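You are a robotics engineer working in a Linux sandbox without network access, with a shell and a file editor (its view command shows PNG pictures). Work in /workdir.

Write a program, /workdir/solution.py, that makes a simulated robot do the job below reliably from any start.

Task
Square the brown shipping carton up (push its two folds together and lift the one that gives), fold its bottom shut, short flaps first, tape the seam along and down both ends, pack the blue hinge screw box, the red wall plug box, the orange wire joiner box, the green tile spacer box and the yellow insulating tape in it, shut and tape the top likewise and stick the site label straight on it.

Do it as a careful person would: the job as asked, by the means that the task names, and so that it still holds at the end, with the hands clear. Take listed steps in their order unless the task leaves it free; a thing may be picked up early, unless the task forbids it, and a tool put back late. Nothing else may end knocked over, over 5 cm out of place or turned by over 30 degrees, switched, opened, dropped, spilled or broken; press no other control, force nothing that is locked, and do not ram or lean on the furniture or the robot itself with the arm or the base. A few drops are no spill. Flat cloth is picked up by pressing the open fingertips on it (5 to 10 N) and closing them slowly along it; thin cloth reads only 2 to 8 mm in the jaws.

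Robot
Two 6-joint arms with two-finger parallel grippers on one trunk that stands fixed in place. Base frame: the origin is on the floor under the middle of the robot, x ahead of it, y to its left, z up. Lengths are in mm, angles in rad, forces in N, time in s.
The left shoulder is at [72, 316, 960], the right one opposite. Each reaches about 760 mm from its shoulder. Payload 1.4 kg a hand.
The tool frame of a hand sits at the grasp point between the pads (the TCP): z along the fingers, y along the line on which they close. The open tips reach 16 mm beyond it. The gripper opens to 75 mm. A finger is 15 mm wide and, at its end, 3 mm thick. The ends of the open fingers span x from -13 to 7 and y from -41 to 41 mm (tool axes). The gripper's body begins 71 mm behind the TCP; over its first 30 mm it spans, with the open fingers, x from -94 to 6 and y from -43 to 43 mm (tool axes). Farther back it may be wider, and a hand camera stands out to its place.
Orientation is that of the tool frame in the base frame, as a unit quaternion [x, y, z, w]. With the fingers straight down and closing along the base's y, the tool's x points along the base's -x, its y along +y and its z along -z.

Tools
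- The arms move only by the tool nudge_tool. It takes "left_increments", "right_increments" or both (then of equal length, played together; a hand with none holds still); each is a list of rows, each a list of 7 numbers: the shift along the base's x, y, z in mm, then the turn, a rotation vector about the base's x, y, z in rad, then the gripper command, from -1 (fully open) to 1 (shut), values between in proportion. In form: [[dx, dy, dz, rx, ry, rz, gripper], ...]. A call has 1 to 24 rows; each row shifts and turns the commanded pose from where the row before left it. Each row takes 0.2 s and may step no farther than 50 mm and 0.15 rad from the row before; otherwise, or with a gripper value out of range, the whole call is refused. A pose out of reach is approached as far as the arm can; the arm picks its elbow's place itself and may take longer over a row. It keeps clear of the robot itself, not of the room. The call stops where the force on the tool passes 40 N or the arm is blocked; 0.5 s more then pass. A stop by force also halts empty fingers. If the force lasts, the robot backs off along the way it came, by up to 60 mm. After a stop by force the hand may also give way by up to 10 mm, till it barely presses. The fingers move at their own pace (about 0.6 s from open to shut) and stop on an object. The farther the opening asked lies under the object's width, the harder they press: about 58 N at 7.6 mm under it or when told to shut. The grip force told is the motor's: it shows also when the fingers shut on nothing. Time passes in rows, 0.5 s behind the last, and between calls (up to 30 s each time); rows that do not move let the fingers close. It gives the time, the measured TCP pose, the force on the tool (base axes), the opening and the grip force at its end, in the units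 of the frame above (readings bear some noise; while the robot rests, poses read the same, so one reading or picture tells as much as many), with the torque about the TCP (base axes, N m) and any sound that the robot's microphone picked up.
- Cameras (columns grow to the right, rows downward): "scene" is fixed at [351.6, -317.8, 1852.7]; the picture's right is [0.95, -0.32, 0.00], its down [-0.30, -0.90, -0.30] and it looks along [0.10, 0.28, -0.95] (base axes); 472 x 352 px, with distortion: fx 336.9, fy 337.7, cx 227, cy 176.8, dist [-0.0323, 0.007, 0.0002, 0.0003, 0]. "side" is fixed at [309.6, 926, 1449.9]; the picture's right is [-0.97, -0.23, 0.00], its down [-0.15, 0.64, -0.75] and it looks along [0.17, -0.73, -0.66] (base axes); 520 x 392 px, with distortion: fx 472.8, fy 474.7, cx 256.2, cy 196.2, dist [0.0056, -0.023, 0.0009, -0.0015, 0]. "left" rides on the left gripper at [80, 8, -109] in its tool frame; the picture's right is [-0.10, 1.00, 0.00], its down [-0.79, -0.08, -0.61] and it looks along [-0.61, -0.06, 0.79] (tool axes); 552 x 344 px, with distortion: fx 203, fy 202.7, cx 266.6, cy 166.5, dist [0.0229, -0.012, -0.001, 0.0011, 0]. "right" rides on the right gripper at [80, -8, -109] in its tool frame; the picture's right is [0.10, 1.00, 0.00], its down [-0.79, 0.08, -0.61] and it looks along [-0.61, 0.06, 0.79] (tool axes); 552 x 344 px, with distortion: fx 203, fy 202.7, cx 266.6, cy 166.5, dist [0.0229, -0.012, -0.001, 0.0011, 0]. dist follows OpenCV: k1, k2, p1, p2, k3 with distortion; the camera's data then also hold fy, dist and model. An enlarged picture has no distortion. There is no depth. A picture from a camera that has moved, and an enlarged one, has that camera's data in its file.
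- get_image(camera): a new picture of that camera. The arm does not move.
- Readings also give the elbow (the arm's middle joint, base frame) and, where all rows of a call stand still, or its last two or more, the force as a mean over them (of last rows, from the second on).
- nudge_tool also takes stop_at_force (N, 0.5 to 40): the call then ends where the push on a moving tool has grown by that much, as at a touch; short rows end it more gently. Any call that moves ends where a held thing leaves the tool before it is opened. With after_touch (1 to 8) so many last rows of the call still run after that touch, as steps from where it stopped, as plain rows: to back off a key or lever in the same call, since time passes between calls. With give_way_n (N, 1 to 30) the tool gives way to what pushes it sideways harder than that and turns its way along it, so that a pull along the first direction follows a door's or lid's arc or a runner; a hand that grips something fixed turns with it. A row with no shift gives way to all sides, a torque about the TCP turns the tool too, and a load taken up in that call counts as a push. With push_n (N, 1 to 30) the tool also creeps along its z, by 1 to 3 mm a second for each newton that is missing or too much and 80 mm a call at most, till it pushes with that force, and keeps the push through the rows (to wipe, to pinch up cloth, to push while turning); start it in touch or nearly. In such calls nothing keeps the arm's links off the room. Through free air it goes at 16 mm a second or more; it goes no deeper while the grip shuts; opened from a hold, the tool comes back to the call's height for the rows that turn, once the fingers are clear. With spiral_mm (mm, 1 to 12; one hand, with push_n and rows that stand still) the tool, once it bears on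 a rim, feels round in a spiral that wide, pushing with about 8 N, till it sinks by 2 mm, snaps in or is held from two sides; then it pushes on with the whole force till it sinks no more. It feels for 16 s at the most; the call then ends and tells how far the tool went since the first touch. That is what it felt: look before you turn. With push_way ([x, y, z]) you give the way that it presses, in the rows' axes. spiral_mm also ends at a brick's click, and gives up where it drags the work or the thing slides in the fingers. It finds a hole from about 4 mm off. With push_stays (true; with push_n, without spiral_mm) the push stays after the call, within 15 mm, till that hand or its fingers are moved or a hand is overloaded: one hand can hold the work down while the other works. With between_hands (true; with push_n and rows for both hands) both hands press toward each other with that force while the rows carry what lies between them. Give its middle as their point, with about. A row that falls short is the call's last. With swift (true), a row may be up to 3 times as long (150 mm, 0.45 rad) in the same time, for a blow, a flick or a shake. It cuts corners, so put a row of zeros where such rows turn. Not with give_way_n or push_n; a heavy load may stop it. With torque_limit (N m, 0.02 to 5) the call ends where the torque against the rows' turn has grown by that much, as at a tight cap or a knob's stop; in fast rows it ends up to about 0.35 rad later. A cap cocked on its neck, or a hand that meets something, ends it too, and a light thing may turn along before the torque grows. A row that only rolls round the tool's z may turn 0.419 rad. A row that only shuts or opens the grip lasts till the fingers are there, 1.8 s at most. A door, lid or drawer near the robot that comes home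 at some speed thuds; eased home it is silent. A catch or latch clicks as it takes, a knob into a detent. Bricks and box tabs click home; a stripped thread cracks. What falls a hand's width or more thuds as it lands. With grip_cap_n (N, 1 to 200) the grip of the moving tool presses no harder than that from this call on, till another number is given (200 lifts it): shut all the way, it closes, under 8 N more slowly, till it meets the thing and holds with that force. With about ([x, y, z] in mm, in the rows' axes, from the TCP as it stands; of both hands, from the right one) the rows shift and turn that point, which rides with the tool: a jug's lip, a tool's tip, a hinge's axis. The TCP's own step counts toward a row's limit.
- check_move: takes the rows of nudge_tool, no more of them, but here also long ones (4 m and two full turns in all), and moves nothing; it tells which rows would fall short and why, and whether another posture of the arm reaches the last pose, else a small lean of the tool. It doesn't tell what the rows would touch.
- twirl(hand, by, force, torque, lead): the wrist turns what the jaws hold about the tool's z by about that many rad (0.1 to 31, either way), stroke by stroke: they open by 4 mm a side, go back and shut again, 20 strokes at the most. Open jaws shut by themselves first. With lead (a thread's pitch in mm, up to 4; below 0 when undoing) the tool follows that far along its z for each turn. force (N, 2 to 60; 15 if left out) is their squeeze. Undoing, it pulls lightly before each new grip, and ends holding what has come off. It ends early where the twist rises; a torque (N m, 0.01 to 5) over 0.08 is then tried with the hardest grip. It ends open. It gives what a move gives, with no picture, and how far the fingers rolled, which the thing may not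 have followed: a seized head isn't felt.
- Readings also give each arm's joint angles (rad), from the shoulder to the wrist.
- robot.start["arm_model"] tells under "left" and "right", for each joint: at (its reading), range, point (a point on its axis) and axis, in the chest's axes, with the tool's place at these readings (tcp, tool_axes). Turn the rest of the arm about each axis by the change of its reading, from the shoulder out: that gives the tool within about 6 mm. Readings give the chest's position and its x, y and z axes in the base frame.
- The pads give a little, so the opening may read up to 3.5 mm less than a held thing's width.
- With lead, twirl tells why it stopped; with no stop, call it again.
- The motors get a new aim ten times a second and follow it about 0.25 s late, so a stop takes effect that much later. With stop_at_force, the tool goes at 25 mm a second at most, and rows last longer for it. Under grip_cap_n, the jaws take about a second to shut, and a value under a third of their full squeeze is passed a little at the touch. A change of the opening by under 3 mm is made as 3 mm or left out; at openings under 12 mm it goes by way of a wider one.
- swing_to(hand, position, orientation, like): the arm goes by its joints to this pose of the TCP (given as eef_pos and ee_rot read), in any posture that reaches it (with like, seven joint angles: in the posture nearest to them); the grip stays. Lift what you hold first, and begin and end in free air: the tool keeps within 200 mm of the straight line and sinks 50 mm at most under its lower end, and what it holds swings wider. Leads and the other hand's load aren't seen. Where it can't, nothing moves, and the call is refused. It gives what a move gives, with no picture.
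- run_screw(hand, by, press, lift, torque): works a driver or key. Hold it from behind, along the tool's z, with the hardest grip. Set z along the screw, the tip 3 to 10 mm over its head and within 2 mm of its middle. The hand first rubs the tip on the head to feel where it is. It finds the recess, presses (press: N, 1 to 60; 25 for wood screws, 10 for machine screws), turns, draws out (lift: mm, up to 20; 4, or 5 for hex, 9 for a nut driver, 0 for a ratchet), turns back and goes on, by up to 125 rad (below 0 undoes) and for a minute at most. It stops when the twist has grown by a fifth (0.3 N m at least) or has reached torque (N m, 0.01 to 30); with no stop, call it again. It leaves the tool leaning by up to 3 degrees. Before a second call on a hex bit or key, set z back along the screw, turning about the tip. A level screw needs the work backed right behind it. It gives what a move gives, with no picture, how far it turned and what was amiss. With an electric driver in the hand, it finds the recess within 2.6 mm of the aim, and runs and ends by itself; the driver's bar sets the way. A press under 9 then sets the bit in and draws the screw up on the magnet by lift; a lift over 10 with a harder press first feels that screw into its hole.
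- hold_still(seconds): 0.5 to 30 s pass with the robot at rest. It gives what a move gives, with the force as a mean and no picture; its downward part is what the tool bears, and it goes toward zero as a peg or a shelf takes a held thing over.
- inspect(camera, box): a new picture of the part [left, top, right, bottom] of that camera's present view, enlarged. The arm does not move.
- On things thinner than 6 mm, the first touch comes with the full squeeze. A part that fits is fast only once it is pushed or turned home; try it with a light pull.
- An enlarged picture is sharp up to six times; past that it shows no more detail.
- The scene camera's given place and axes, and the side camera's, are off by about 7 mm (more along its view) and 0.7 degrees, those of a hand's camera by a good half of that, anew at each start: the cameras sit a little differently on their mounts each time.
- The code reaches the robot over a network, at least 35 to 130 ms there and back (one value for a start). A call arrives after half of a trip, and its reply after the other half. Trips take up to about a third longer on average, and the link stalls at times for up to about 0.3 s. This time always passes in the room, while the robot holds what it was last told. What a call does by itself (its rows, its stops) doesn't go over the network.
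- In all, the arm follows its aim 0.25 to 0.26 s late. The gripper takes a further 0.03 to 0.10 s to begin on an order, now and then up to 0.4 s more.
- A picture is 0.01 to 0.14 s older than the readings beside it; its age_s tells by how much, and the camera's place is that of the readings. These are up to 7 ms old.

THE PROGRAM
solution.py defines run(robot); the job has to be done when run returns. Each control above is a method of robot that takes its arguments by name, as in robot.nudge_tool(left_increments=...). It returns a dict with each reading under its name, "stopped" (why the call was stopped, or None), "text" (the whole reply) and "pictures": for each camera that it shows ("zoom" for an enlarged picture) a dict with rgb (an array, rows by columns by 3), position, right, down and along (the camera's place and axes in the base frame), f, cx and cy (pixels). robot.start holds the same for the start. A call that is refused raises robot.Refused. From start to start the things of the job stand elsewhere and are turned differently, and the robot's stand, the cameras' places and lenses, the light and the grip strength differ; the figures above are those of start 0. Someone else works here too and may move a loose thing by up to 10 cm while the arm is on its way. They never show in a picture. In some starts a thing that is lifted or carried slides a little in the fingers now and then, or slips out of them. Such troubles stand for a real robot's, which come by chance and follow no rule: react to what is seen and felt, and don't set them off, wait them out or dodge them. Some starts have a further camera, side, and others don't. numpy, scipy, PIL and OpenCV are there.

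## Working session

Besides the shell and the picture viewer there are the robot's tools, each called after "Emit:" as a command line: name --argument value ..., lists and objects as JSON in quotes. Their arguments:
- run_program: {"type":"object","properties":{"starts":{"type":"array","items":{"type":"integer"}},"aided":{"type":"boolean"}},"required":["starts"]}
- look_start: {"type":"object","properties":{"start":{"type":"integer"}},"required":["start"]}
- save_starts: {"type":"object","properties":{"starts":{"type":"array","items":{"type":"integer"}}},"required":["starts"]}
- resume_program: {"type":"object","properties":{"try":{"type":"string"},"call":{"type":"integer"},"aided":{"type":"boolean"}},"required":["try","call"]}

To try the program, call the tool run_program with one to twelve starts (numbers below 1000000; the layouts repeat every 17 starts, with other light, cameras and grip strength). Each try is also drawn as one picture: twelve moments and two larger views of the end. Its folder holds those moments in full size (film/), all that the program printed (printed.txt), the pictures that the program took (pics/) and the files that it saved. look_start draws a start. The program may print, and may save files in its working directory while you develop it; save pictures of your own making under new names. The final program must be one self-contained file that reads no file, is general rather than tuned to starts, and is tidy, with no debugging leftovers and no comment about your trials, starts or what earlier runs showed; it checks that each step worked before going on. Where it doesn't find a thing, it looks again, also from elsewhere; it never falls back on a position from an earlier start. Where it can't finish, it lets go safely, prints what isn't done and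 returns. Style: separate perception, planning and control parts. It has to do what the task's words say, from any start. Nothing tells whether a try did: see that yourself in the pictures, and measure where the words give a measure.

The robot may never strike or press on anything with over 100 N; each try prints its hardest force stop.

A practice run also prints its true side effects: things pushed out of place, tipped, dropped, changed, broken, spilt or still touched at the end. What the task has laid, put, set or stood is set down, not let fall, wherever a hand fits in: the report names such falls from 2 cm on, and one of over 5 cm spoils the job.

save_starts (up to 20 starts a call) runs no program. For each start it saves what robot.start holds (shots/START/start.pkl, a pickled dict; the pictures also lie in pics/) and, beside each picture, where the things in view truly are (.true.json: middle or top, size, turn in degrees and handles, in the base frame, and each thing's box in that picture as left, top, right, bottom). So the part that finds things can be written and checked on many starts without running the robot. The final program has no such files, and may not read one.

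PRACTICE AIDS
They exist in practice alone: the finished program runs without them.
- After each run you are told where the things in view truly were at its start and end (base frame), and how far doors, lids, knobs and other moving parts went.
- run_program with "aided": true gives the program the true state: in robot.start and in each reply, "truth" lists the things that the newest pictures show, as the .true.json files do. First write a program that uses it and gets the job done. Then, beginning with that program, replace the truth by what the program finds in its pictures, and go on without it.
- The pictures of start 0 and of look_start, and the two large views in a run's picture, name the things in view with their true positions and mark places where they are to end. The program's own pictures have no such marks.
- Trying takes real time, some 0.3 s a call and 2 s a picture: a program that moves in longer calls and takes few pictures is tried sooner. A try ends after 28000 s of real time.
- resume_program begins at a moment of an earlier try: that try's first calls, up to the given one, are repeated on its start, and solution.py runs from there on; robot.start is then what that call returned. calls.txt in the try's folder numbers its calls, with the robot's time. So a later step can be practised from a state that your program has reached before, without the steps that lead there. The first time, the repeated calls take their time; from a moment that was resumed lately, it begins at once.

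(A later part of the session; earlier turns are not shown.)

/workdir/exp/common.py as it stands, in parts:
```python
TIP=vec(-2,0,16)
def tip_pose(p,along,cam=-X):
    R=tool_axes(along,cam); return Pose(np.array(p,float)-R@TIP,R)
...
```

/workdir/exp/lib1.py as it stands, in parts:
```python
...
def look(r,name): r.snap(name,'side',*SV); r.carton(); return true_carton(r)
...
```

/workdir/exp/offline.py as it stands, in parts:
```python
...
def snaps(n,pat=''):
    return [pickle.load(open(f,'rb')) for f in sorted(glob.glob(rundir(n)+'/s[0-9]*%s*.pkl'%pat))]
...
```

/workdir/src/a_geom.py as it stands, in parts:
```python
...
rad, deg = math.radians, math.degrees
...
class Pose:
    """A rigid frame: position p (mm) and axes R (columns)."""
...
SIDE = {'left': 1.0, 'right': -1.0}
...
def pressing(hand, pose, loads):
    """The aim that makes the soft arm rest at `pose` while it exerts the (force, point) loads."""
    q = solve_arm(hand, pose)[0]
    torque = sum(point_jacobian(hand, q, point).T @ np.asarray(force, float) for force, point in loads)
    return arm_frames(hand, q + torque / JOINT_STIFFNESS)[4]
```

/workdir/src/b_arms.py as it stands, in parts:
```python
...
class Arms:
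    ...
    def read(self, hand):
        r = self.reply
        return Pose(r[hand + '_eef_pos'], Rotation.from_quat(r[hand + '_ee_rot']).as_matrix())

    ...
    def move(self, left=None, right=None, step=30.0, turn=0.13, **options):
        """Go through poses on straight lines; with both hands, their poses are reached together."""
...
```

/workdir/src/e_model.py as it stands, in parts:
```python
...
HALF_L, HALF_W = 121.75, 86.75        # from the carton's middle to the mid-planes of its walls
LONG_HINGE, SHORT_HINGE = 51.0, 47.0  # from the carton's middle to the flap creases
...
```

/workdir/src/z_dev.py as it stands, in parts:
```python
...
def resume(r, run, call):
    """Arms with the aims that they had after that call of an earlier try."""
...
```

```bash
cd /workdir; cat src/d_clear.py src/e_model.py src/f_route.py src/z_dev.py mk.sh lg
```

```text
# ======================================================================================
# Planning: clearance between the arms and the room
# ======================================================================================
class Box:
    """An obstacle: a box of the given size round a pose."""

    def __init__(self, pose, size):
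        self.pose, self.half = pose, np.array(size, float) / 2

    def distance(self, points):
        d = np.abs((points - self.pose.p) @ self.pose.R) - self.half
        return np.linalg.norm(np.maximum(d, 0), axis=-1) + np.minimum(d.max(-1), 0)


class Boxes:
    """Many boxes, measured against in one go."""

    def __init__(self, boxes):
        self.R = np.array([b.pose.R for b in boxes])
        self.p = np.array([b.pose.p for b in boxes])[:, None]
        self.half = np.array([b.half for b in boxes])[:, None]

    def clearance(self, balls):
        d = np.abs((balls[:, :3] - self.p) @ self.R) - self.half
        return float((np.sqrt((np.maximum(d, 0) ** 2).sum(-1)) + np.minimum(d.max(-1), 0) - balls[:, 3]).min())


def beads(a, b, radius, gap):
    """Balls (x, y, z, radius) along a line."""
    a, b = np.asarray(a, float), np.asarray(b, float)
    t = np.linspace(0, 1, max(2, math.ceil(norm(b - a) / gap) + 1))[:, None]
    return np.column_stack([a + t * (b - a), np.full(len(t), float(radius))])


@functools.lru_cache(maxsize=None)
def hand_balls(width):
    """Balls that outline the hand in its tool frame, at an opening in mm."""
    parts = []
    for s in (-1, 1):
        inner, outer = s * (width / 2 + 1.5), s * (width / 2 + 25)
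        for tip, root in (((4, inner, 14), (4, inner, -68)), ((4, inner, 14), (4, outer, -60)),
                          ((-9, inner, 14), (-25, inner, -22)), ((-25, inner, -22), (-88, inner, -66)),
                          ((-9, inner, 14), (-40, outer, -62)), ((4, outer, -62), (-88, outer, -66))):
            parts.append(beads(tip, root, 1.5, 9))
        parts += [beads((-4, s * 33, -84), (-84, s * 33, -84), 12, 16)]
    parts += [beads((x, -17, -84), (x, 17, -84), 12, 17) for x in (-4, -84)]
    parts += [beads((-44, 0, -110), (-44, 0, -166), 33, 20), beads((0, 0, -135), (80, 0, -130), 8, 12),
              beads((88, -8, -124), (88, 8, -124), 20, 16)]
    return np.vstack(parts)


def link_balls(hand, q):
    shoulder, elbow, pitch, wrist, _ = arm_frames(hand, q)
    motor = wrist + 55 * SIDE[hand] * joint_axes(hand, q)[1][4]
    return np.vstack([beads(shoulder + 0.3 * (elbow - shoulder), elbow, 42, 45), beads(elbow, pitch, 40, 40),
                      beads(pitch, motor, 38, 35), beads(wrist, motor, 34, 30)])


def placed(balls, pose):
    return np.column_stack([pose * balls[:, :3], balls[:, 3]])


def clearance(balls, boxes):
    return min((float((b.distance(balls[:, :3]) - balls[:, 3]).min()) for b in boxes), default=999.0)


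def gap_between(a, b):
    return float((cdist(a[:, :3], b[:, :3]) - a[:, 3:] - b[:, 3]).min())


TABLE = Box(Pose((600, 0, TABLE_Z - 50)), (900, 2000, 100))
TRUNK = [Box(Pose((60, 0, 870)), (160, 800, 100)), Box(Pose((40, 0, 1100)), (100, 100, 500))]


# ======================================================================================
# The things of the job
# ======================================================================================
CARD = 3.5                            # thickness of the board
HALF_L, HALF_W = 121.75, 86.75        # from the carton's middle to the mid-planes of its walls
LONG_HINGE, SHORT_HINGE = 51.0, 47.0  # from the carton's middle to the flap creases
FLAP = 86.0


def carton_boxes(pose, upper=(0, 0), lower=(0, 0)):
    """Walls and flaps of the squared carton (x along the seam); flap angles are (short, long)."""
    boxes = []
    for out, half, span, hinge, k in ((X, HALF_L, HALF_W, SHORT_HINGE, 0), (Y, HALF_W, HALF_L, LONG_HINGE, 1)):
        for n in (out, -out):
            axes = np.column_stack([n, np.cross(Z, n), Z])
            boxes.append(Box(pose * Pose(n * half, axes), (CARD, 2 * span, 2 * hinge)))
            for up, angle in ((1, upper[k]), (-1, lower[k])):
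                R = axes @ rot(Y, -up * angle)
                boxes.append(Box(pose * Pose(n * half + up * hinge * Z + R @ (up * FLAP / 2 * Z), R), (CARD, 2 * span - 8, FLAP)))
    return boxes


# ======================================================================================
# Planning: free routes in joint space
# ======================================================================================
class Blocked(Exception):
    """A step of the job can't be done."""


LEVER = vec(520, 520, 420, 280, 200, 90)  # mm that the hand moves, at most, for 1 rad of each joint
SWING_LIMIT = rad(84)
ROUTE_LOW, ROUTE_HIGH = vec(-1.4, -1, 0.45, -1.44, 0.3, -1.96), vec(1.4, 1.5, 2.7, 1.44, 2.84, 1.96)


def reach_margin(hand, pose):
    """Joint angles for a pose, and how far (rad) they are from any end or from the wrist's dead point."""
    q, margin = solve_arm(hand, pose)
    return q, min(margin, SWING_LIMIT - abs(q[4] - math.pi / 2))


class Space:
    """What one arm, with the given outline of its hand, has to keep clear of."""

    def __init__(self, hand, outline, boxes, other_arm=None):
        self.hand, self.outline, self.other_arm = hand, outline, other_arm
        self.boxes = Boxes(list(boxes) + TRUNK + [TABLE])

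    def balls(self, q):
        return np.vstack([placed(self.outline, arm_frames(self.hand, q)[4]), link_balls(self.hand, q)])

    def clearance(self, q):
        balls = self.balls(q)
        room = self.boxes.clearance(balls)
        return room if self.other_arm is None else min(room, gap_between(balls, self.other_arm))

    def fits(self, pose, margin, room):
        q, spare = reach_margin(self.hand, pose)
        return spare >= margin and self.clearance(q) >= room

    def route(self, start, goal, wanted=25.0):
        """Joint waypoints from start to goal; near a tight end the route only has to gain room."""
        ends = [(q, self.clearance(q)) for q in (start, goal)]
        rng = np.random.default_rng(1)

        def length(a, b):
            return norm((a - b) * LEVER)

        def reach(a, b):
            """The share of the straight way from a to b that is free."""
            t, last, whole = 0.0, 0.0, max(length(a, b), 1e-6)
            while last < 1:
                q = a + t * (b - a)
                spare = self.clearance(q) - min([wanted] + [c - 2 + 0.05 * length(q, e) for e, c in ends])
                if spare < 0:
                    break
                t, last = min(1.0, t + max(8.0, 0.6 * spare) / whole), t
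            return last

        def grow(tree, target):
            """Extend the tree's nearest branch toward the target; True when it gets there."""
            branch = tree[int(np.argmin(np.linalg.norm((np.array([b[-1] for b in tree]) - target) * LEVER, axis=1)))]
            share = reach(branch[-1], target)
            if share > 0:
                tree.append(branch + [branch[-1] + (share if share == 1 else 0.8 * share) * (target - branch[-1])])
            return share == 1

        def shortened(path):
            for _ in range(120):
                i, j = sorted(rng.integers(0, len(path) - 1, 2))
                whole = rng.random() < 0.5
                a, b = (path[i], path[j + 1]) if whole else (path[k] + rng.random() * (path[k + 1] - path[k]) for k in (i, j))
                if i < j and reach(a, b) == 1:
                    path = path[:i + 1] + ([] if whole else [a, b]) + path[j + 1:]
            return path

        if reach(start, goal) == 1:
            return [goal]
        trees = [[[start]], [[goal]]]
        for turn in range(3000):
            own, other = trees[turn % 2], trees[1 - turn % 2]
            centre = own[rng.integers(len(own))][-1] if rng.random() < 0.6 else start + rng.random() * (goal - start)
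            target = centre + rng.normal(size=6) * rng.uniform(20, 130) / LEVER.clip(250)
            grow(own, np.clip(target, ROUTE_LOW, ROUTE_HIGH))
            if grow(other, own[-1][-1]):
                return shortened(trees[0][-1] + trees[1][-1][-2::-1])[1:]
        raise Blocked('no free way for the %s arm' % self.hand)

    def poses(self, start, goal):
        """The route as tool poses, about a row apart."""
        out = []
        for q in self.route(start, goal):
            a, b = arm_frames(self.hand, start)[4], arm_frames(self.hand, q)[4]
            n = math.ceil(max(norm(a.p - b.p) / 36, a.angle_to(b) / 0.12, np.abs(q - start).max() / 0.14, 1))
            out += [arm_frames(self.hand, start + (q - start) * (i + 1) / n)[4] for i in range(n)]
            start = q
        return out


# ---- development helpers (never part of the final program) ----
import json, pickle, traceback
np.set_printoptions(precision=1, suppress=True, linewidth=200)
_LOG = open('log.txt', 'w')
def log(*a):
    print(*a, file=_LOG); _LOG.flush()

class Spy:
    """Wraps the robot, logging each call and keeping the newest truth."""
    def __init__(self, robot):
        self._r = robot; self.start = robot.start; self.Refused = robot.Refused
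        self.n = 0; self.truth = {}; self.shots = 0; self.last = robot.start; self.hist = []; self.cams = dict(robot.start.get('pictures', {}))
        self._take(robot.start)
    def _take(self, r):
        for t in r.get('truth', []):
            self.truth[t['name'].replace('brown shipping ', '')] = dict(t, n=self.n)
    def __getattr__(self, name):
        f = getattr(self._r, name)
        def call(**kw):
            r = f(**kw); self.n += 1; self._take(r)
            self.hist.append((self.n, name, kw, {k: v for k, v in r.items() if k != 'pictures'}))
            if 'left_eef_pos' in r:
                self.last = r
                extra = [l for l in r['text'].split('\n') if not l.startswith(('left_', 'right_', 'chest', 'time_s')) and 'joints allow' not in l]
                s = ''
                for h in ('left', 'right'):
                    s += ' %s %s F%s w%.1f' % (h[0].upper(), np.array(r[h + '_eef_pos']), np.array(r.get(h + '_mean force', r[h + '_wrist_force'])), r[h + '_grip_width'])
                log('  #%d t%.0f %s%s' % (self.n, r['time_s'], name[:5], s), *extra)
            return r
        return call
    def cam(self, name):
        if name not in self.cams: self.cams[name] = self.get_image(camera=name)['pictures'][name]
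        return self.cams[name]
    def dump(self):
        pickle.dump(self.hist, open('hist.pkl', 'wb'))
    def carton(self, tag=''):
        s = []
        for k, t in sorted(self.truth.items()):
            if t['n'] != self.n: continue
            if k == 'carton': s.insert(0, 'carton %s yaw %s tilt %s' % (t['centre'], t['yaw'], t['tilt']))
            elif 'now' in t: s.append('%s=%g' % (''.join(w[0] for w in k.split()[1:]), t['now']))
        log('CARTON', tag, ' '.join(s))
    def snap(self, name, cam='scene', at=None, size=500):
        """Picture of a camera; with `at`, enlarged round that point to show `size` mm."""
        if at is None:
            p = self.get_image(camera=cam)['pictures'][cam]
        else:
            c = self.cam(cam); h, w = c['rgb'].shape[:2]
            d = np.array(at, float) - c['position']; z = d @ c['along']
            u = c['cx'] + c['f'] * (d @ c['right']) / z; v = c['cy'] + c['f'] * (d @ c['down']) / z
            a = min(c['f'] * size / z / 2, w / 2 - 1); b = a * h / w
            u = np.clip(u, a, w - a); v = np.clip(v, b, h - b)
            p = self.inspect(camera=cam, box=[int(u - a), int(v - b), int(u + a), int(v + b)])['pictures']['zoom']
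        self.shots += 1
        cv2.imwrite('s%03d_%s_%s.png' % (self.shots, name, cam), p['rgb'][..., ::-1])
        pickle.dump((p, {k: v for k, v in self.last.items() if k != 'pictures'}, dict(self.truth)), open('s%03d_%s_%s.pkl' % (self.shots, name, cam), 'wb'))
        return p

def dev_run(robot, body):
    spy = Spy(robot)
    try:
        body(spy)
    except Exception:
        log(traceback.format_exc()); print(traceback.format_exc().splitlines()[-1])
    spy.dump()

def resume(r, run, call):
    """Arms with the aims that they had after that call of an earlier try."""
    import glob
    A = Arms(r)
    H = pickle.load(open(glob.glob('/workdir/runs/%03d_*/hist.pkl' % run)[0], 'rb'))
    base = H[0][1] if H[0][0] == 0 else None
    if base is None:
        st = pickle.load(open('/workdir/shots/8/start.pkl', 'rb'))
        base = ({h: (np.array(st[h + '_eef_pos']), Rotation.from_quat(st[h + '_ee_rot']).as_matrix()) for h in HANDS}, {h: -1 for h in HANDS})
    aim = {h: Pose(*base[0][h]) for h in HANDS}; grip = dict(base[1])
    for e in H:
        if e[0] == 0 or e[0] > call: continue
        n, name, kw, rep = e
        for h in HANDS:
            rows = kw.get(h + '_increments', []) if name == 'nudge_tool' else []
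            for row in rows:
                aim[h] = Pose(aim[h].p + row[:3], exp_rot(row[3:6]) @ aim[h].R); grip[h] = row[6]
            if rows and (rep['stopped'] or h + ' hand out of reach' in rep['text']):
                aim[h] = Pose(rep[h + '_eef_pos'], Rotation.from_quat(rep[h + '_ee_rot']).as_matrix())
    A.aim, A.grip = aim, grip
    r.hist = [e for e in H if e[0] <= call]; r.n = call
    return A

def fresh(r):
    A = Arms(r)
    r.hist.append((0, ({h: (A.aim[h].p, A.aim[h].R) for h in HANDS}, dict(A.grip))))
    return A
#!/bin/bash
# usage: mk.sh exp/file.py  -> solution.py = library + dev helpers + experiment
cd /workdir; cat src/[a-y]_*.py src/z_dev.py exp/common.py exp/lib1.py "$1" > solution.py
printf '\n\ndef run(robot):\n    dev_run(robot, body)\n' >> solution.py
python3 -m py_compile solution.py
#!/bin/bash
d=$(ls -d /workdir/runs/* | sort -V | tail -1); [ -n "$1" ] && [ "$1" != - ] && d=$(ls -d /workdir/runs/$(printf %03d $1)_*)
cat $d/log.txt | sed 's/  */ /g; s/\[ /[/g'
```

```bash
cd /workdir; cat exp/common.py exp/lib1.py exp/h1.py exp/e4.py exp/e5.py exp/g2.py exp/g3.py exp/offline.py
```

```text
TIP=vec(-2,0,16)
def tip_pose(p,along,cam=-X):
    R=tool_axes(along,cam); return Pose(np.array(p,float)-R@TIP,R)
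def tp(h,p,along,F=(0,0,0),cam=-X):
    P=tip_pose(p,along,cam); return pressing(h,P,[(F,P*TIP)])
def settle(A,h,goal,n=3,tol=0.7):
    for i in range(n):
        m=A.read(h); e=goal.p-m.p
        if norm(e)<tol: break
        A.go(h,A.aim[h].moved(e))
def touch_z(A,h,p,along,cam=-X,F=2.5):
    A.go(h,tp(h,p,along,(0,0,-F),cam),step=4)
    return (A.read(h)*TIP)
def fwd(pitch,az=0):
    a=vec(math.cos(rad(pitch))*math.cos(rad(az)),math.cos(rad(pitch))*math.sin(rad(az)),-math.sin(rad(pitch)))
    c=vec(-math.sin(rad(pitch))*math.cos(rad(az)),-math.sin(rad(pitch))*math.sin(rad(az)),-math.cos(rad(pitch)))
    return tool_axes(a,c)
def gun_in_hand(r,A,tag='',hand='right'):
    g=r.truth['red tape gun']; T=A.read(hand).inv()
    h=T*np.array(g['handles'][0]); c=T*np.array(g['centre'])
    log('GUN',tag,'age',r.n-g['n'],'centre',g['centre'],'tilt',g['tilt'],'low',g['foot_top_z'][0],'in hand: handle',h,'phi %.0f'%deg(math.atan2(h[0]-c[0],c[2]-h[2])),'c-h',c-h)
ROLLER=vec(235,-33,0); GCOM=vec(115,15,0)
def held(phi,h):
    F=vec(-math.sin(rad(phi)),0,math.cos(rad(phi))); return Pose(h,np.column_stack([F,Y,np.cross(F,Y)]))
def gunpose(p,m,tau):
    tau=rad(tau); F=-Z*math.cos(tau)-m*math.sin(tau); Rr=m*math.cos(tau)-Z*math.sin(tau)
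    R=np.column_stack([F,-Rr,np.cross(F,-Rr)]); return Pose(np.array(p,float)-R@ROLLER,R)
def gun_aim(H,p,m,tau,F=(0,0,0)):
    G=gunpose(p,m,tau); return pressing('right',G*H.inv(),[(Z*3.9,G*GCOM),(F,G*ROLLER)])
OTHER={'left':'right','right':'left'}
def arm_balls(A,h,extra=None):
    B=[placed(hand_balls(round(A.width(h))),A.read(h)),link_balls(h,A.joints(h))]
    if extra is not None: B.append(placed(extra,A.read(h)))
    return np.vstack(B)
def travel(A,h,goal,boxes,extra=None,oextra=None,comp=None):
    q1,m=reach_margin(h,goal)
    if m<0: raise Blocked('out of reach %s %s %.2f'%(h,goal.p,m))
    o=hand_balls(round(A.width(h)))
    if extra is not None: o=np.vstack([o,extra])
    S=Space(h,o,boxes,arm_balls(A,OTHER[h],oextra))
    q0=A.joints(h); log('   travel',h,'clear %.0f -> %.0f margin %.2f'%(S.clearance(q0),S.clearance(q1),m))
    P=S.poses(q0,q1)
    if comp: P=[comp(p) for p in P]
    return A.go(h,P,step=48,turn=0.145)
def things8():
    B=[Box(flat_pose(x,y,z,rad(a)),s) for x,y,z,a,s in((334,324,759,128,(90,52,38)),(338,191,760,36,(110,70,40)),(647,234,758,154,(75,48,36)),(455,246,757,-9,(85,54,34)),(480,332,749,0,(56,56,19)),(410,-515,777,-90,(120,140,76)))]
    return B+[Box(Pose((860,-100,900)),(200,500,340))]
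GUN8=Box(flat_pose(494,-391,769,rad(2)),(307,125,58))
def true_carton(r):
    """Pose of the squared carton from the truth (x: toward the left wall, z: toward the top)."""
    T=r.truth; n=T['carton']['n']; P=[];Q=[]
    M={'carton':('centre',(0,-HALF_W,0)),'carton back wall':('centre',(0,HALF_W,0)),'carton left wall':('centre',(HALF_L,0,0)),'carton right wall':('centre',(-HALF_L,0,0)),'carton inside':('top',(0,0,-45))}
    for a,u in(('front',(0,-HALF_W,LONG_HINGE)),('back',(0,HALF_W,LONG_HINGE)),('left',(HALF_L,0,SHORT_HINGE)),('right',(-HALF_L,0,SHORT_HINGE))):
        M['carton %s top flap'%a]=('pivot',u); M['carton %s bottom flap'%a]=('pivot',(u[0],u[1],-u[2]))
    for k,(f,u) in M.items():
        if k in T and T[k]['n']==r.n and k!='carton inside': P.append(T[k][f]); Q.append(u)
    P=np.array(P,float);Q=np.array(Q,float)
    R=Rotation.align_vectors(P-P.mean(0),Q-Q.mean(0))[0].as_matrix(); C=Pose(P.mean(0)-R@Q.mean(0),R)
    if len(P)>=6:
        M=np.linalg.lstsq(np.c_[Q,np.ones(len(Q))],P,rcond=None)[0]; C.u,C.v=unit(M[0]),unit(M[1]); C.shear=deg(math.asin(C.u@C.v))
    else: C.u,C.v,C.shear=R[:,0],R[:,1],0
    log('TRUE carton shear %.0f'%C.shear,C.p,'x',100*R[:,0],'z',100*R[:,2],'n',len(P),'res %.1f'%np.abs(C*Q-P).max())
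    return C
SV=((450,-30,870),700)
def look(r,name): r.snap(name,'side',*SV); r.carton(); return true_carton(r)
def pinch_pose(h,C,P,gam,lam=35,rho=0):
    s=SIDE[h]; inward=-s*C.R[:,0]*np.sign(C.R[1,0]); f=np.cross(-s*inward,Z); side=f*math.cos(rad(gam))-Z*math.sin(rad(gam))
    a=inward*math.cos(rad(lam))+side*math.sin(rad(lam))
    R=tool_axes(a,-inward)@rot(Z,s*rad(rho))
    return Pose(P-inward*(HALF_L+CARD/2+1)-R@vec(3 if rho else -3,0,16),R),inward
def quarter(r,A,C,closed,dest,off,F=7,g0=22,lam=33,rho=180,w=44,others=None):
    pp=lambda h,C,P,g:pinch_pose(h,C,P,g,lam,rho)
    boxes=things8()+[GUN8]+carton_boxes(C,lower=(rad(90),rad(90)) if closed else (0,0))
    com=np.array(off,float); P=C*com
    pre={}; A.set_grip(left=opening(w),right=opening(w))
    for h in HANDS:
        T,i=pp(h,C,P,g0); travel(A,h,T.moved(-i*25),boxes); pre[h]=(T,i)
    A.move(**{h:pressing(h,T,[(i*F,T*TIP)]) for h,(T,i) in pre.items()},step=5)
    look(r,'pinch')
    corners=np.array([[0,y,z] for y in(-88.5,88.5) for z in(-53 if closed else -137,137)])
    yaw=math.atan2(C.R[1,0],C.R[0,0])-math.pi/2
    def at(th,lift,t):
        R=rot(Z,-yaw*t)@rot(C.R[:,0],rad(th))@C.R
        D=Pose((0,0,0),R); low=(D*corners)[:,2].min()
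        xy=C.p[:2]+(np.array(dest)-C.p[:2])*t
        return Pose((xy[0],xy[1],740-low+lift),R)
    def go(Ds,gams,dz=0,**k):
        path={h:[] for h in HANDS}
        for D,g in zip(Ds,gams):
            for h in HANDS:
                T,i=pp(h,D,D*com,g); path[h].append(pressing(h,T,[(i*F+Z*dz,T*TIP)]))
        log('margins',[round(min(reach_margin(h,T)[1] for T in path[h]),2) for h in HANDS])
        A.move(**path,step=12,turn=0.07)
    ts=np.linspace(0,1,9)
    go([at(90*t,15,t) for t in ts],g0+90*ts,0.6); look(r,'90')
    end=at(90,0,1); go([end],[g0+90],-1)
    rel={h:pp(h,end,end*com,g0+90) for h in HANDS}
    A.move(**{h:T.moved(-i*30) for h,(T,i) in rel.items()},step=6)
    return look(r,'free')
def pitched(p,yaw=0): return rot(Z,yaw)@rot(Y,rad(p))@TOOL_AT_ZERO
def room(h,T,boxes,w):
    q,m=reach_margin(h,T)
    if m<0: return m,-99
    B=np.vstack([placed(hand_balls(w),T),link_balls(h,q)])
    return m,clearance(B,boxes+TRUNK+[TABLE])

def flap_turn(r,A,C,closed,dest,h='left',psi=-40,tilt=22,along=15):
    up=-np.sign(C.R[0,2]); side=np.sign(C.R[2,1]); yaw=math.atan2(C.R[1,0],C.R[0,0])-math.pi/2; s=SIDE[h]
    a=vec(math.sin(rad(psi))*s,0,-up*math.cos(rad(psi))); c=-s*X
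    hinge=vec(0,side*HALF_W,up*LONG_HINGE)
    def hand(D,bend,back=0):
        T=Pose((s*along,side*HALF_W,up*(LONG_HINGE+FLAP-14+back)),tool_axes(a,c))
        return D*T.turned(rot(X,rad(bend)),hinge)
    boxes=things8()+[GUN8]+carton_boxes(C,lower=(rad(90),rad(90)) if closed else (0,0))
    A.set_grip(**{h:opening(50)})
    G=hand(C,tilt); G0=Pose(hand(C,0).p+Z*5,G.R)
    travel(A,h,G0.moved(-X*50+Z*10),boxes); A.go(h,G0,step=15); look(r,'pre')
    A.play({h:[G0.blend(G,t) for t in np.linspace(0,1,5)]},{h:[SHUT]*5},grip_cap_n=20); look(r,'grip')
    corners=np.array([[0,y,z] for y in(-88.5,88.5) for z in(-53 if closed else -137,137)])
    edge=corners[np.argmax((C*corners)@(X-Z))]
    def at(th,lift):
        t=min(1,th/60); R=rot(Z,-yaw*t)@rot(C.R[:,0],rad(th))@C.R
        E=C*edge*(1-t)+t*vec(dest[0]-88.5,dest[1],740)
        return Pose(vec(E[0],E[1],740+lift)-R@edge,R)
    for th,lift,bend in((0,15,tilt),(15,15,tilt),(30,15,tilt),(45,15,tilt),(60,15,tilt),(68,0,15),(78,0,8),(90,0,0)):
        T=hand(at(th,lift),bend); log('th',th,'margin %.2f'%reach_margin(h,T)[1],'want',at(th,lift).p)
        A.go(h,pressing(h,T,[(Z*0.8,T.p)]),step=14,turn=0.08); look(r,'t%d'%th)
    A.set_grip(rows=3,**{h:opening(30)})
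    A.go(h,A.aim[h].moved(vec(-5,10,45)).turned(rot(Y,rad(-10)),A.aim[h].p))
    return look(r,'free')
def upright(x,y,flipped,yaw=0):
    R=rot(Z,yaw)@(np.column_stack([Y,X,-Z]) if flipped else np.column_stack([Y,-X,Z]))
    return Pose((x,y,877 if flipped else 793),R)
def true_up(r,A,C,dest):
    top=C.p[2]+SHORT_HINGE+FLAP-14; yaw=math.atan2(C.v[1],C.v[0])
    G={h:Pose(vec(*(C.p+SIDE[h]*HALF_L*C.u)[:2],top),pitched(70,yaw)) for h in HANDS}
    boxes=things8()+[GUN8]+carton_boxes(C)
    A.set_grip(left=opening(40),right=opening(40))
    for h in HANDS: travel(A,h,G[h].moved(vec(-15,0,48)),boxes)
    A.move(**G,step=15); A.set_grip(rows=4,cap=25,left=SHUT,right=SHUT); look(r,'gripped')
    E={h:Pose((dest[0],dest[1]+SIDE[h]*HALF_L,top),pitched(70)) for h in HANDS}
    A.move(**{h:[G[h].moved(Z*8),E[h].moved(Z*8),E[h]] for h in HANDS},step=8,turn=0.06); look(r,'trued')
    A.set_grip(rows=3,left=opening(30),right=opening(30))
    A.move(**{h:E[h].moved(vec(-15,0,48)) for h in HANDS})
    return look(r,'free')
def body(r):
    A=resume(r,31,89)
    C=look(r,'a')
    C=true_up(r,A,C,(450,-10))
    A.set_grip(left=SHUT,right=SHUT)
    hz=C.p[2]+SHORT_HINGE
    def tip(h,a,d=60,gap=2):
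        i=-SIDE[h]*Y; u=Z*math.cos(rad(a))+i*math.sin(rad(a)); n=-i*math.cos(rad(a))+Z*math.sin(rad(a))
        lean=np.interp(a,[0,90,135],[50,30,22]); al=i*math.sin(rad(lean))-Z*math.cos(rad(lean))+X*0.2
        return tip_pose(vec(C.p[0],C.p[1],hz)-i*HALF_L+u*d+n*gap,al,-i)
    for h in HANDS: travel(A,h,tip(h,0,60,25),things8()+[GUN8]+carton_boxes(C))
    for a in (30,-10,60,0,90,0,110,0,130,0):
        a0=locals().get('a0',0)
        A.move(**{h:[tip(h,b,60,2 if a>a0 else 10) for b in np.linspace(a0,a,6)] for h in HANDS},step=20); a0=a
        look(r,'f%d'%a)
def body(r):
    A=Arms(r)
    A.set_grip(right=SHUT,left=SHUT)
    aL=(1,0,-1.1); cL=Y; aR=(0.1,0.2,-1)
    A.move(right=[tip_pose((470,-220,850),aR),tip_pose((470,-220,765),aR)],left=[tip_pose((328,-25,850),aL,cL),tip_pose((326,-25,765),aL,cL)])
    touch_z(A,'right',(470,-220,753),aR,F=6)
    t=touch_z(A,'left',(326,-25,740),aL,cL); log('table',t)
    r.snap('a','left')
    z=t[2]+5.5
    g=tip_pose((324,-25,z),aL,cL); A.go('left',g); settle(A,'left',g)
    r.snap('b','left')
    A.go('left',A.aim['left'].moved(vec(24,0,0)),step=4)
    r.snap('c','left'); r.carton()
    t=A.read('left')*TIP; log(t)
    A.go('left',tp('left',(t[0],t[1],742),aL,(1,0,-8),cL),step=5)
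    r.snap('d','left'); r.carton()
    A.move(right=[tip_pose((470,-220,790),aR),tip_pose((440,-300,790),aR),tip_pose((440,-300,750),aR)])
    A.go('right',tp('right',(440,-298,740),aR,(0,0,-1)),step=5)
    A.go('right',tp('right',(440,-290,741),aR,(0,3,0)),step=5)
    r.carton()
    for a in (8,15,25,40,55,70,90,105,120):
        f=a/90
        A.move(right=tp('right',(440,-120-155*np.cos(rad(a))-6*np.sin(rad(a)),738+155*np.sin(rad(a))),(0.1,0.2+0.5*f,-1),(0,2,1)),step=12)
        r.carton(a)
        if a in (25,90,120): r.snap('e','side',(470,-80,780),700)
    for a in (105,90,75,60):
        f=a/90
        A.move(right=tp('right',(440,-120-155*np.cos(rad(a))-6*np.sin(rad(a)),738+155*np.sin(rad(a))),(0.1,0.2+0.5*f,-1),(0,0,0)),step=12)
        r.carton(a)
    A.rest(5); r.carton()
    r.snap('f','side',(470,-80,780),700)
def body(r):
    A=resume(r,7,34)
    def arc(a,F=(0,0,0),R=155):
        f=min(a,100)/90
        A.move(right=tp('right',(440,-114-R*np.cos(rad(a))-6*np.sin(rad(a)),738+R*np.sin(rad(a))),(0.1,0.2+0.5*f,-1),F),step=15)
        r.carton(a)
    for a in (45,30,15): arc(a)
    r.snap('a','side',(470,-80,780),700)
    for a in (30,50,70,90,110,130,140): arc(a,(0,1,0))
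    r.snap('b','side',(470,-80,780),700)
    A.rest(5); r.carton()
    for a in (125,110,90,70,50,30): arc(a)
    r.snap('c','side',(470,-80,780),700)
def body(r):
    A=resume(r,10,22)
    R=fwd(90,2); p=vec(376,-413,766)
    A.go('right',Pose(p,R),step=10)
    A.set_grip(right=SHUT,cap=9,rows=3)
    log(A.reply['right_grip_force'])
    for z,pi in ((800,90),(860,85),(930,75),(990,65),(1060,55),(1060,35),(1060,15)):
        A.go('right',Pose((376+(z-766)*0.1,-400,z),fwd(pi,2)),step=12,turn=0.06)
        r.snap('p%d_%d'%(z,pi),'side',(450,-400,900),700); gun_in_hand(r,A,(z,pi)); log(A.reply['right_grip_force'])
    A.set_grip(right=SHUT,cap=200,rows=3)
    r.snap('end','right'); gun_in_hand(r,A)
def body(r):
    A=resume(r,11,40)
    H=held(-61,(21.6,0.5,21.6)); m=-Y
    def g(p,tau,F=(0,0,0),tag=None,step=15):
        A.go('right',gun_aim(H,p,m,tau,F),step=step,turn=0.06)
        log('   roller',A.read('right')*H*ROLLER,'torque',np.array(A.reply['right_torque'])*1000)
        if tag: r.snap(tag,'side',p,350); gun_in_hand(r,A,tag)
    A.set_grip(left=SHUT)
    aL=(0.5,-0.5,-1)
    A.move(left=[tip_pose((400,100,850),aL),tip_pose((400,100,765),aL)])
    A.go('left',tp('left',(400,100,753),aL,(0,0,-8)),step=5)
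    g((470,-380,830),0,step=25); g((470,-20,800),0,step=25); g((470,-20,775),0,tag='above')
    g((470,-20,765),0,(0,0,-2),tag='p2',step=4)
    g((470,-60,765),0,(0,0,-2),tag='m2',step=8)
    g((470,-60,765),0,(0,0,-8),step=4)
    g((470,-120,765),0,(0,-2,-8),tag='m8',step=8)
    g((470,-170,765),20,(0,-2,-8),tag='m8t',step=8)
    g((470,-200,800),20,(0,-2,0),tag='up',step=8)
    g((470,-230,765),10,(0,-2,-6),tag='down',step=8)
    for t in (-20,-35,-50): g((470,-230,765),t,(0,-1,-6),tag='t%d'%t,step=12)
    g((470,-240,810),-30,tag='off',step=8)
import glob,pickle,json,sys,os
for f in sorted(glob.glob('/workdir/src/[a-y]_*.py')): exec(compile(open(f).read(),f,'exec'))
np.set_printoptions(precision=1,suppress=True,linewidth=200)
def start(s): return pickle.load(open(f'/workdir/shots/{s}/start.pkl','rb'))
def truth(s):
    T={}
    for f in glob.glob(f'/workdir/shots/{s}/pics/*.true.json'):
        for t in json.load(open(f))['things']: T[t['name'].replace('brown shipping ','')]=t
    return T
def rundir(n): return glob.glob('/workdir/runs/%03d_*'%n)[0]
def bright(im): return (255*np.clip(im*min(2.5,230/np.percentile(im,99.5))/255,0,1)**0.8).astype(np.uint8)
def grid(ims,cols):
    ims=list(ims)
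    while len(ims)%cols: ims.append(ims[0]*0)
    return np.vstack([np.hstack(ims[i:i+cols]) for i in range(0,len(ims),cols)])
def show(im,name='a'): cv2.imwrite(f'/workdir/v/{name}.png',im[...,::-1] if im.ndim==3 else im)
def snaps(n,pat=''):
    return [pickle.load(open(f,'rb')) for f in sorted(glob.glob(rundir(n)+'/s[0-9]*%s*.pkl'%pat))]
def rpose(rd,h): return Pose(rd[h+'_eef_pos'],Rotation.from_quat(rd[h+'_ee_rot']).as_matrix())
def draw_balls(im,v,B,k=1,col=(0,255,0)):
    uv=v.project(B[:,:3]); d=(v.pose.inv()*B[:,:3])[:,2]
    for (a,b),dd,r in zip(uv,d,B[:,3]):
        if dd>10: cv2.circle(im,(int((a+.5)*k),int((b+.5)*k)),max(1,int(k*r*v.K[0,0]/dd)),col,1)
```

```bash
cd /workdir; ./lg 32 | tail -62 | cut -c1-220; ls runs/032*/ | head -30
```

```text
CARTON carton [360.0, 2.0, 876.0] yaw -83.0 tilt 90 bbf=1.4 bw=104.1 fbf=0 lbf=-0.8 lw=75.9 rbf=-0.1 rtf=0 rw=75.9
TRUE carton shear -13 [446.9 -8.7 876.1] x [-4.2 99.9 -0.1] z [1.3 0. -100. ] n 9 res 14.3
 #92 t132 nudge L [524.9 12.8 1051.2] F[2.7 -0.6 1. ] w40.1 R [471. -224.9 927.8] F[0.7 -0.3 -0.2] w40.1
 travel left clear 23 -> 26 margin 0.19
 #93 t137 nudge L [419.9 109.1 1048.1] F[3. -0.6 1.3] w40.1 R [470.9 -224.9 927.8] F[0.5 0. -0.1] w40.1
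 travel right clear 66 -> 26 margin 0.11
 #94 t145 nudge L [420.1 109.6 1047.7] F[-0.8 0.5 -0.7] w40.1 R [484.6 -152.4 1060.9] F[-4.1 -2.8 -3.2] w40.1
 #95 t146 nudge L [420.1 109.7 1047.8] F[0.4 -0.5 0.4] w40.1 R [447.5 -133.7 1046.2] F[2.8 0.9 2.3] w40.1
 #96 t147 nudge L [434.5 110.7 1000.4] F[1.6 -1.3 2. ] w40.1 R [460.4 -130.3 996.4] F[-0.8 -1.1 -0.8] w40.1
 #97 t150 nudge L [434.5 109.8 1000. ] F[0. -0.2 -0.1] w2.9 R [461.1 -129.2 994.4] F[0.1 0.4 0.3] w3.0
CARTON carton [358.0, -6.0, 877.0] yaw -83.0 tilt 90 bbf=1.4 bw=101.7 fbf=0 lbf=-0.2 lw=78.3 rbf=1.8 rtf=0 rw=78.3
TRUE carton shear -11 [445.7 -12.9 876.4] x [-5.7 99.8 -0. ] z [1. 0. -100.] n 9 res 12.0
 #99 t152 nudge L [449.5 110.1 1001.3] F[2.3 -1.7 1.6] w2.9 R [452.4 -130.7 994.6] F[1.2 1. 2.5] w3.0
CARTON carton [361.0, -15.0, 878.0] yaw -89.0 tilt 90 bbf=1.4 bw=90.3 fbf=0 lbf=-0.4 lw=89.7 rbf=1.5 rtf=0 rw=89.7
TRUE carton shear -0 [448. -13.4 877.3] x [-2. 100. 0.5] z [-0.4 0.5 -100. ] n 9 res 0.7
 #101 t154 nudge L [449.6 110.1 1000.9] F[-1.5 0.6 -0.5] w29.9 R [450.9 -131.7 993.4] F[1.6 0.8 0.9] w30.0
 #102 t155 nudge L [434.5 109.7 1048.6] F[-2.9 1.9 -1.8] w29.9 R [436.3 -132.4 1037.5] F[-1.8 -1.1 -2.6] w30.0
CARTON carton [361.0, -14.0, 876.0] yaw -89.0 tilt 90 bbf=1.4 bw=90.3 fbf=0 lbf=-0.3 lw=89.7 rbf=1.4 rtf=0 rw=89.7
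TRUE carton shear -0 [448. -13.1 876.1] x [-1.5 100. -0.2] z [0. -0.2 -100. ] n 9 res 0.7
 #104 t156 nudge L [435.1 110.4 1047. ] F[-0.8 0.8 -0.8] w0.0 R [436.1 -132.6 1040.5] F[-0.3 -0.2 -0.6] w0.0
 travel left clear 22 -> 18 margin 0.68
 #105 t162 nudge L [446.5 143.3 995.3] F[3.3 -0.4 0.9] w0.0 R [436.2 -132.4 1040.6] F[-0.9 -1.1 -0.2] w0.0
 travel right clear 16 -> 19 margin 0.61
 #106 t167 nudge L [446.5 143.7 995. ] F[0.4 -0.7 0.9] w0.0 R [445.2 -174.1 989.5] F[3.2 0.6 0.6] w0.0
 #107 t169 nudge L [451.3 107.9 990.8] F[-3.4 5.1 -0.6] w0.0 R [448.4 -139.4 983.7] F[-0.8 -4.7 0.8] w0.0
CARTON carton [361.0, -15.0, 876.0] yaw -89.0 tilt 90 bbf=1.4 bw=90.5 fbf=0 lbf=13.2 lw=89.5 rbf=11.5 rtf=0 rw=89.5
TRUE carton shear -0 [448. -14.1 876.1] x [-1.5 100. -0.2] z [0. -0.2 -100. ] n 9 res 0.7
 #109 t171 nudge L [448. 139.8 993.2] F[-1.7 -0.5 -1.7] w0.0 R [446. -168.6 989.2] F[1. 0.5 0.7] w0.0
CARTON carton [361.0, -15.0, 876.0] yaw -89.0 tilt 90 bbf=1.4 bw=90.5 fbf=0 lbf=1.4 lw=89.5 rbf=1.4 rtf=0 rw=89.5
TRUE carton shear -0 [448. -14.1 876.1] x [-1.5 100. -0.2] z [0. -0.2 -100. ] n 9 res 0.7
 #111 t173 nudge L [453. 87.1 975. ] F[-2. 5. 0.4] w0.0 R [455.3 -126.3 970.1] F[-3.2 -7.2 2.6] w0.0
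CARTON carton [362.0, -4.0, 876.0] yaw -89.0 tilt 90 bbf=0.9 bw=93.6 fbf=-0.3 lbf=43.2 lw=86.4 rbf=23.1 rtf=0 rw=86.4
TRUE carton shear -3 [448.8 -7.8 876.1] x [-0.2 100. -0.2] z [0.4 -0.2 -100. ] n 9 res 4.0
 #113 t176 nudge L [446.1 129.6 995.2] F[0.9 -0.6 0.5] w0.0 R [445.8 -158.9 990.7] F[2.6 0.1 0.5] w0.0
CARTON carton [359.0, -3.0, 876.0] yaw -86.0 tilt 90 bbf=0.9 bw=95.1 fbf=-0.4 lbf=19.4 lw=84.9 rbf=8.3 rtf=0 rw=84.9
TRUE carton shear -5 [446.1 -4.7 876.1] x [-3.6 99.9 -0.1] z [0.5 -0.1 -100. ] n 9 res 5.5
 #115 t178 nudge L [457. 76.6 956.4] F[-2.6 5.4 4.4] w0.0 R [454.2 -111.7 947.5] F[1. -7.3 6.5] w0.0
CARTON carton [369.0, 16.0, 876.0] yaw -88.0 tilt 90 bbf=0.5 bw=92.7 fbf=-1.7 lbf=75.2 lw=87.3 rbf=22.5 rtf=0 rw=87.3
TRUE carton shear -2 [455.8 14.9 876.1] x [-1.8 100. -0.2] z [0.3 -0.1 -100. ] n 9 res 2.6
 #117 t180 nudge L [449.1 130.3 995.2] F[1.9 0.2 0.8] w0.0 R [446.2 -158.9 989.5] F[2. 0. 1.2] w0.0
CARTON carton [364.0, 27.0, 876.0] yaw -90.0 tilt 90 bbf=0.5 bw=94 fbf=-1.5 lbf=37.4 lw=86 rbf=8.8 rtf=0 rw=86
TRUE carton shear -4 [451.3 20.9 876.1] x [2.1 100. -0.1] z [0.4 -0.2 -100. ] n 9 res 4.3
 #119 t183 nudge L [451.1 61.7 930.6] F[0.4 0.2 1.1] w0.0 R [452.8 -87.6 932.8] F[-0.5 -1.2 3.3] w0.0
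CARTON carton [377.0, 68.0, 876.0] yaw -92.0 tilt 90 bbf=0.5 bw=93.8 fbf=-1.5 lbf=43.1 lw=86.2 rbf=16.7 rtf=0 rw=86.2
TRUE carton shear -3 [463.9 60.5 876.1] x [4.5 99.9 -0.1] z [0.4 -0.1 -100. ] n 9 res 3.7
 #121 t186 nudge L [445.8 130. 995.6] F[1.3 -0.6 1.1] w0.0 R [446.2 -158.6 989.5] F[1.2 -0.1 0.6] w0.0
CARTON carton [376.0, 75.0, 876.0] yaw -93.0 tilt 90 bbf=0.5 bw=94.1 fbf=-1.5 lbf=43 ltf=-0 lw=85.9 rbf=8.9 rw=85.9
TRUE carton shear -4 [461.7 65.1 876.1] x [6.9 99.8 0.2] z [-0.4 0.2 -100. ] n 9 res 4.1
 #123 t189 nudge L [448.2 68.1 909.4] F[-2.6 1. -0.1] w0.0 R [448.6 -93.7 906.5] F[-0.2 -0.1 0. ] w0.0
CARTON carton [381.0, 92.0, 876.0] yaw -93.0 tilt 90 bbf=0.5 bw=94.7 fbf=-1.5 lbf=42.9 lw=85.3 rbf=9 rtf=0 rw=85.3
TRUE carton shear -4 [467.4 80.9 876.1] x [7.2 99.7 -0.2] z [0.4 -0.2 -100. ] n 9 res 4.8
 #125 t192 nudge L [447.2 130.6 994.9] F[0.8 0.8 0.3] w0.0 R [446.2 -158.4 990.4] F[0.8 0.2 0.8] w0.0
CARTON carton [381.0, 93.0, 876.0] yaw -93.0 tilt 90 bbf=0.5 bw=94.8 fbf=-1.5 lbf=42.9 ltf=-0 lw=85.2 rbf=9 rw=85.2
TRUE carton shear -4 [466.6 82.1 876.1] x [7.2 99.7 0.2] z [-0.4 0.2 -100. ] n 9 res 4.8
calls.txt
film
film.png
hist.pkl
log.txt
pics
printed.txt
s001_a_side.pkl
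s001_a_side.png
s002_gripped_side.pkl
s002_gripped_side.png
s003_trued_side.pkl
s003_trued_side.png
s004_free_side.pkl
s004_free_side.png
s005_f30_side.pkl
s005_f30_side.png
s006_f-10_side.pkl
s006_f-10_side.png
s007_f60_side.pkl
s007_f60_side.png
s008_f0_side.pkl
s008_f0_side.png
s009_f90_side.pkl
s009_f90_side.png
s010_f0_side.pkl
s010_f0_side.png
s011_f110_side.pkl
s011_f110_side.png
s012_f0_side.pkl
```

```bash
cd /workdir; python3 - <<'E'
exec(open('exp/offline.py').read())
p,rd,T=snaps(32,'free')[0]
for k,t in T.items(): print(k,{a:b for a,b in t.items() if a not in('name','box','n')})
E
```

```text
carton {'centre': [361.0, -14.0, 876.0], 'size': [240.0, 101.0, 4.0], 'yaw': -89.0, 'tilt': 90, 'foot_top_z': [826.0, 927.0]}
blue hinge screw box {'centre': [334.0, 324.0, 759.0], 'size': [90.0, 52.0, 38.0], 'yaw': 128.0, 'tilt': 0, 'foot_top_z': [740.0, 778.0]}
carton inside {'top': [448.0, -13.0, 921.0], 'size': [228.0, 158.0], 'yaw': -89.0}
red wall plug box {'centre': [337.0, 193.0, 760.0], 'size': [95.0, 55.0, 40.0], 'yaw': 35.0, 'tilt': 0, 'foot_top_z': [740.0, 780.0]}
orange wire joiner box {'centre': [647.0, 234.0, 758.0], 'size': [75.0, 48.0, 36.0], 'yaw': 154.0, 'tilt': 0, 'foot_top_z': [740.0, 776.0]}
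green tile spacer box {'centre': [455.0, 246.0, 757.0], 'size': [85.0, 54.0, 34.0], 'yaw': -9.0, 'tilt': 0, 'foot_top_z': [740.0, 774.0]}
yellow insulating tape {'centre': [480.0, 332.0, 749.0], 'size': [56.0, 56.0, 19.0], 'yaw': 23.0, 'tilt': 0, 'foot_top_z': [740.0, 759.0]}
site label {'centre': [390.0, -515.0, 815.0], 'size': [76.0, 114.0, 0.0], 'yaw': -90.0, 'tilt': 0, 'foot_top_z': [814.0, 816.0]}
carton back bottom flap {'centre': [534.0, -12.0, 970.0], 'handles': [[534.0, -51.0, 1005.0]], 'moves': 'turns', 'axis': [0.02, -1.0, 0.0], 'pivot': [535.0, -12.0, 927.0], 'now': 1.4, 'shut_open': [90.0, 0.0]}
carton right bottom flap {'centre': [450.0, -134.0, 966.0], 'handles': [[423.0, -133.0, 1001.0]], 'moves': 'turns', 'axis': [-1.0, -0.01, 0.0], 'pivot': [450.0, -135.0, 923.0], 'now': 1.4, 'shut_open': [90.0, 0.0]}
carton right wall {'centre': [450.0, -135.0, 876.0], 'moves': 'turns', 'axis': [0.0, 0.0, 1.0], 'pivot': [365.0, -134.0, 876.0], 'now': 89.7, 'shut_open': [90.0, 0.0]}
carton left bottom flap {'centre': [446.0, 109.0, 966.0], 'handles': [[473.0, 110.0, 1001.0]], 'moves': 'turns', 'axis': [1.0, 0.01, 0.0], 'pivot': [446.0, 109.0, 923.0], 'now': -0.3, 'shut_open': [90.0, 0.0]}
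carton right top flap {'centre': [450.0, -135.0, 787.0], 'handles': [[450.0, -135.0, 752.0]], 'moves': 'turns', 'axis': [1.0, 0.01, 0.0], 'pivot': [450.0, -135.0, 830.0], 'now': 0.0, 'shut_open': [90.0, 0.0]}
carton back wall {'centre': [535.0, -12.0, 876.0], 'moves': 'turns', 'axis': [0.0, 0.0, 1.0], 'pivot': [535.0, -132.0, 876.0], 'now': 90.3, 'shut_open': [90.0, 0.0]}
carton front bottom flap {'centre': [361.0, -14.0, 970.0], 'handles': [[360.0, 25.0, 1005.0]], 'moves': 'turns', 'axis': [-0.02, 1.0, 0.0], 'pivot': [361.0, -14.0, 927.0], 'now': 0.0, 'shut_open': [90.0, 0.0]}
carton left wall {'centre': [446.0, 109.0, 876.0], 'moves': 'turns', 'axis': [0.0, 0.0, 1.0], 'pivot': [531.0, 108.0, 876.0], 'now': 89.7, 'shut_open': [90.0, 0.0]}
carton left top flap {'centre': [432.0, 112.0, 787.0], 'handles': [[432.0, 112.0, 752.0]], 'moves': 'turns', 'axis': [-0.99, 0.13, 0.0], 'pivot': [432.0, 112.0, 830.0], 'now': -0.0, 'shut_open': [90.0, 0.0]}
```

```bash
cd /workdir; cat >> exp/lib1.py <<'E'
def s_tip(C,h,a,d,gap=2,lean=None,F=0):
    """closed tip on the outer face of the short flap at hand h's end; C.p centre, flaps up"""
    i=-SIDE[h]*Y; u=Z*math.cos(rad(a))+i*math.sin(rad(a)); n=-i*math.cos(rad(a))+Z*math.sin(rad(a))
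    if lean is None: lean=np.interp(a,[0,90,135],[50,25,10])
    al=i*math.sin(rad(lean))-Z*math.cos(rad(lean))+X*0.2
    T=tip_pose(C.p+Z*SHORT_HINGE-i*HALF_L+u*d+n*gap,al,-i)
    return pressing(h,T,[(-n*F,T*TIP)])
E
cat > exp/h1.py <<'E'
def body(r):
    A=resume(r,32,106)
    C=Pose((448,-13,876))
    for h,o,ds in (('left','right',25),('right','left',-8)):
        A.move(**{h:[s_tip(C,h,0,72,25)],o:[s_tip(C,o,0,ds,25)]})
        A.move(**{h:[s_tip(C,h,0,72,4)],o:[s_tip(C,o,0,ds,4)]},step=10)
        a0=0
        for a in (20,45,70,90,110,130):
            bs=np.linspace(a0,a,4)[1:]; a0=a
            M=lambda b:min(b/13*0.28,0.28+0.002*(b-13))
            A.move(**{h:[s_tip(C,h,b,72-b/13,3,F=M(b)/0.07) for b in bs],o:[s_tip(C,o,0,ds,3,F=max(0,M(b)/0.07*math.cos(rad(b))-1.5*math.sin(rad(b)))) for b in bs]},step=20)
            look(r,'%s%d'%(h,a))
        A.move(**{h:[s_tip(C,h,b,62,10) for b in (110,90,70,50,30,0)],o:s_tip(C,o,0,ds,25)},step=20)
        C=Pose(look(r,'free').p)
E
./mk.sh exp/h1.py
```

```text
(no output)
```

Emit:
resume_program --try "032" --call 106 --aided true

```text
refused: try: one of 021_start8, 022_start8, 023_start8, 024_start8, 025_start8, 026_start8, 027_start8, 028_start8, 029_start8, 030_start8, 031_start8, 032_start8
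```

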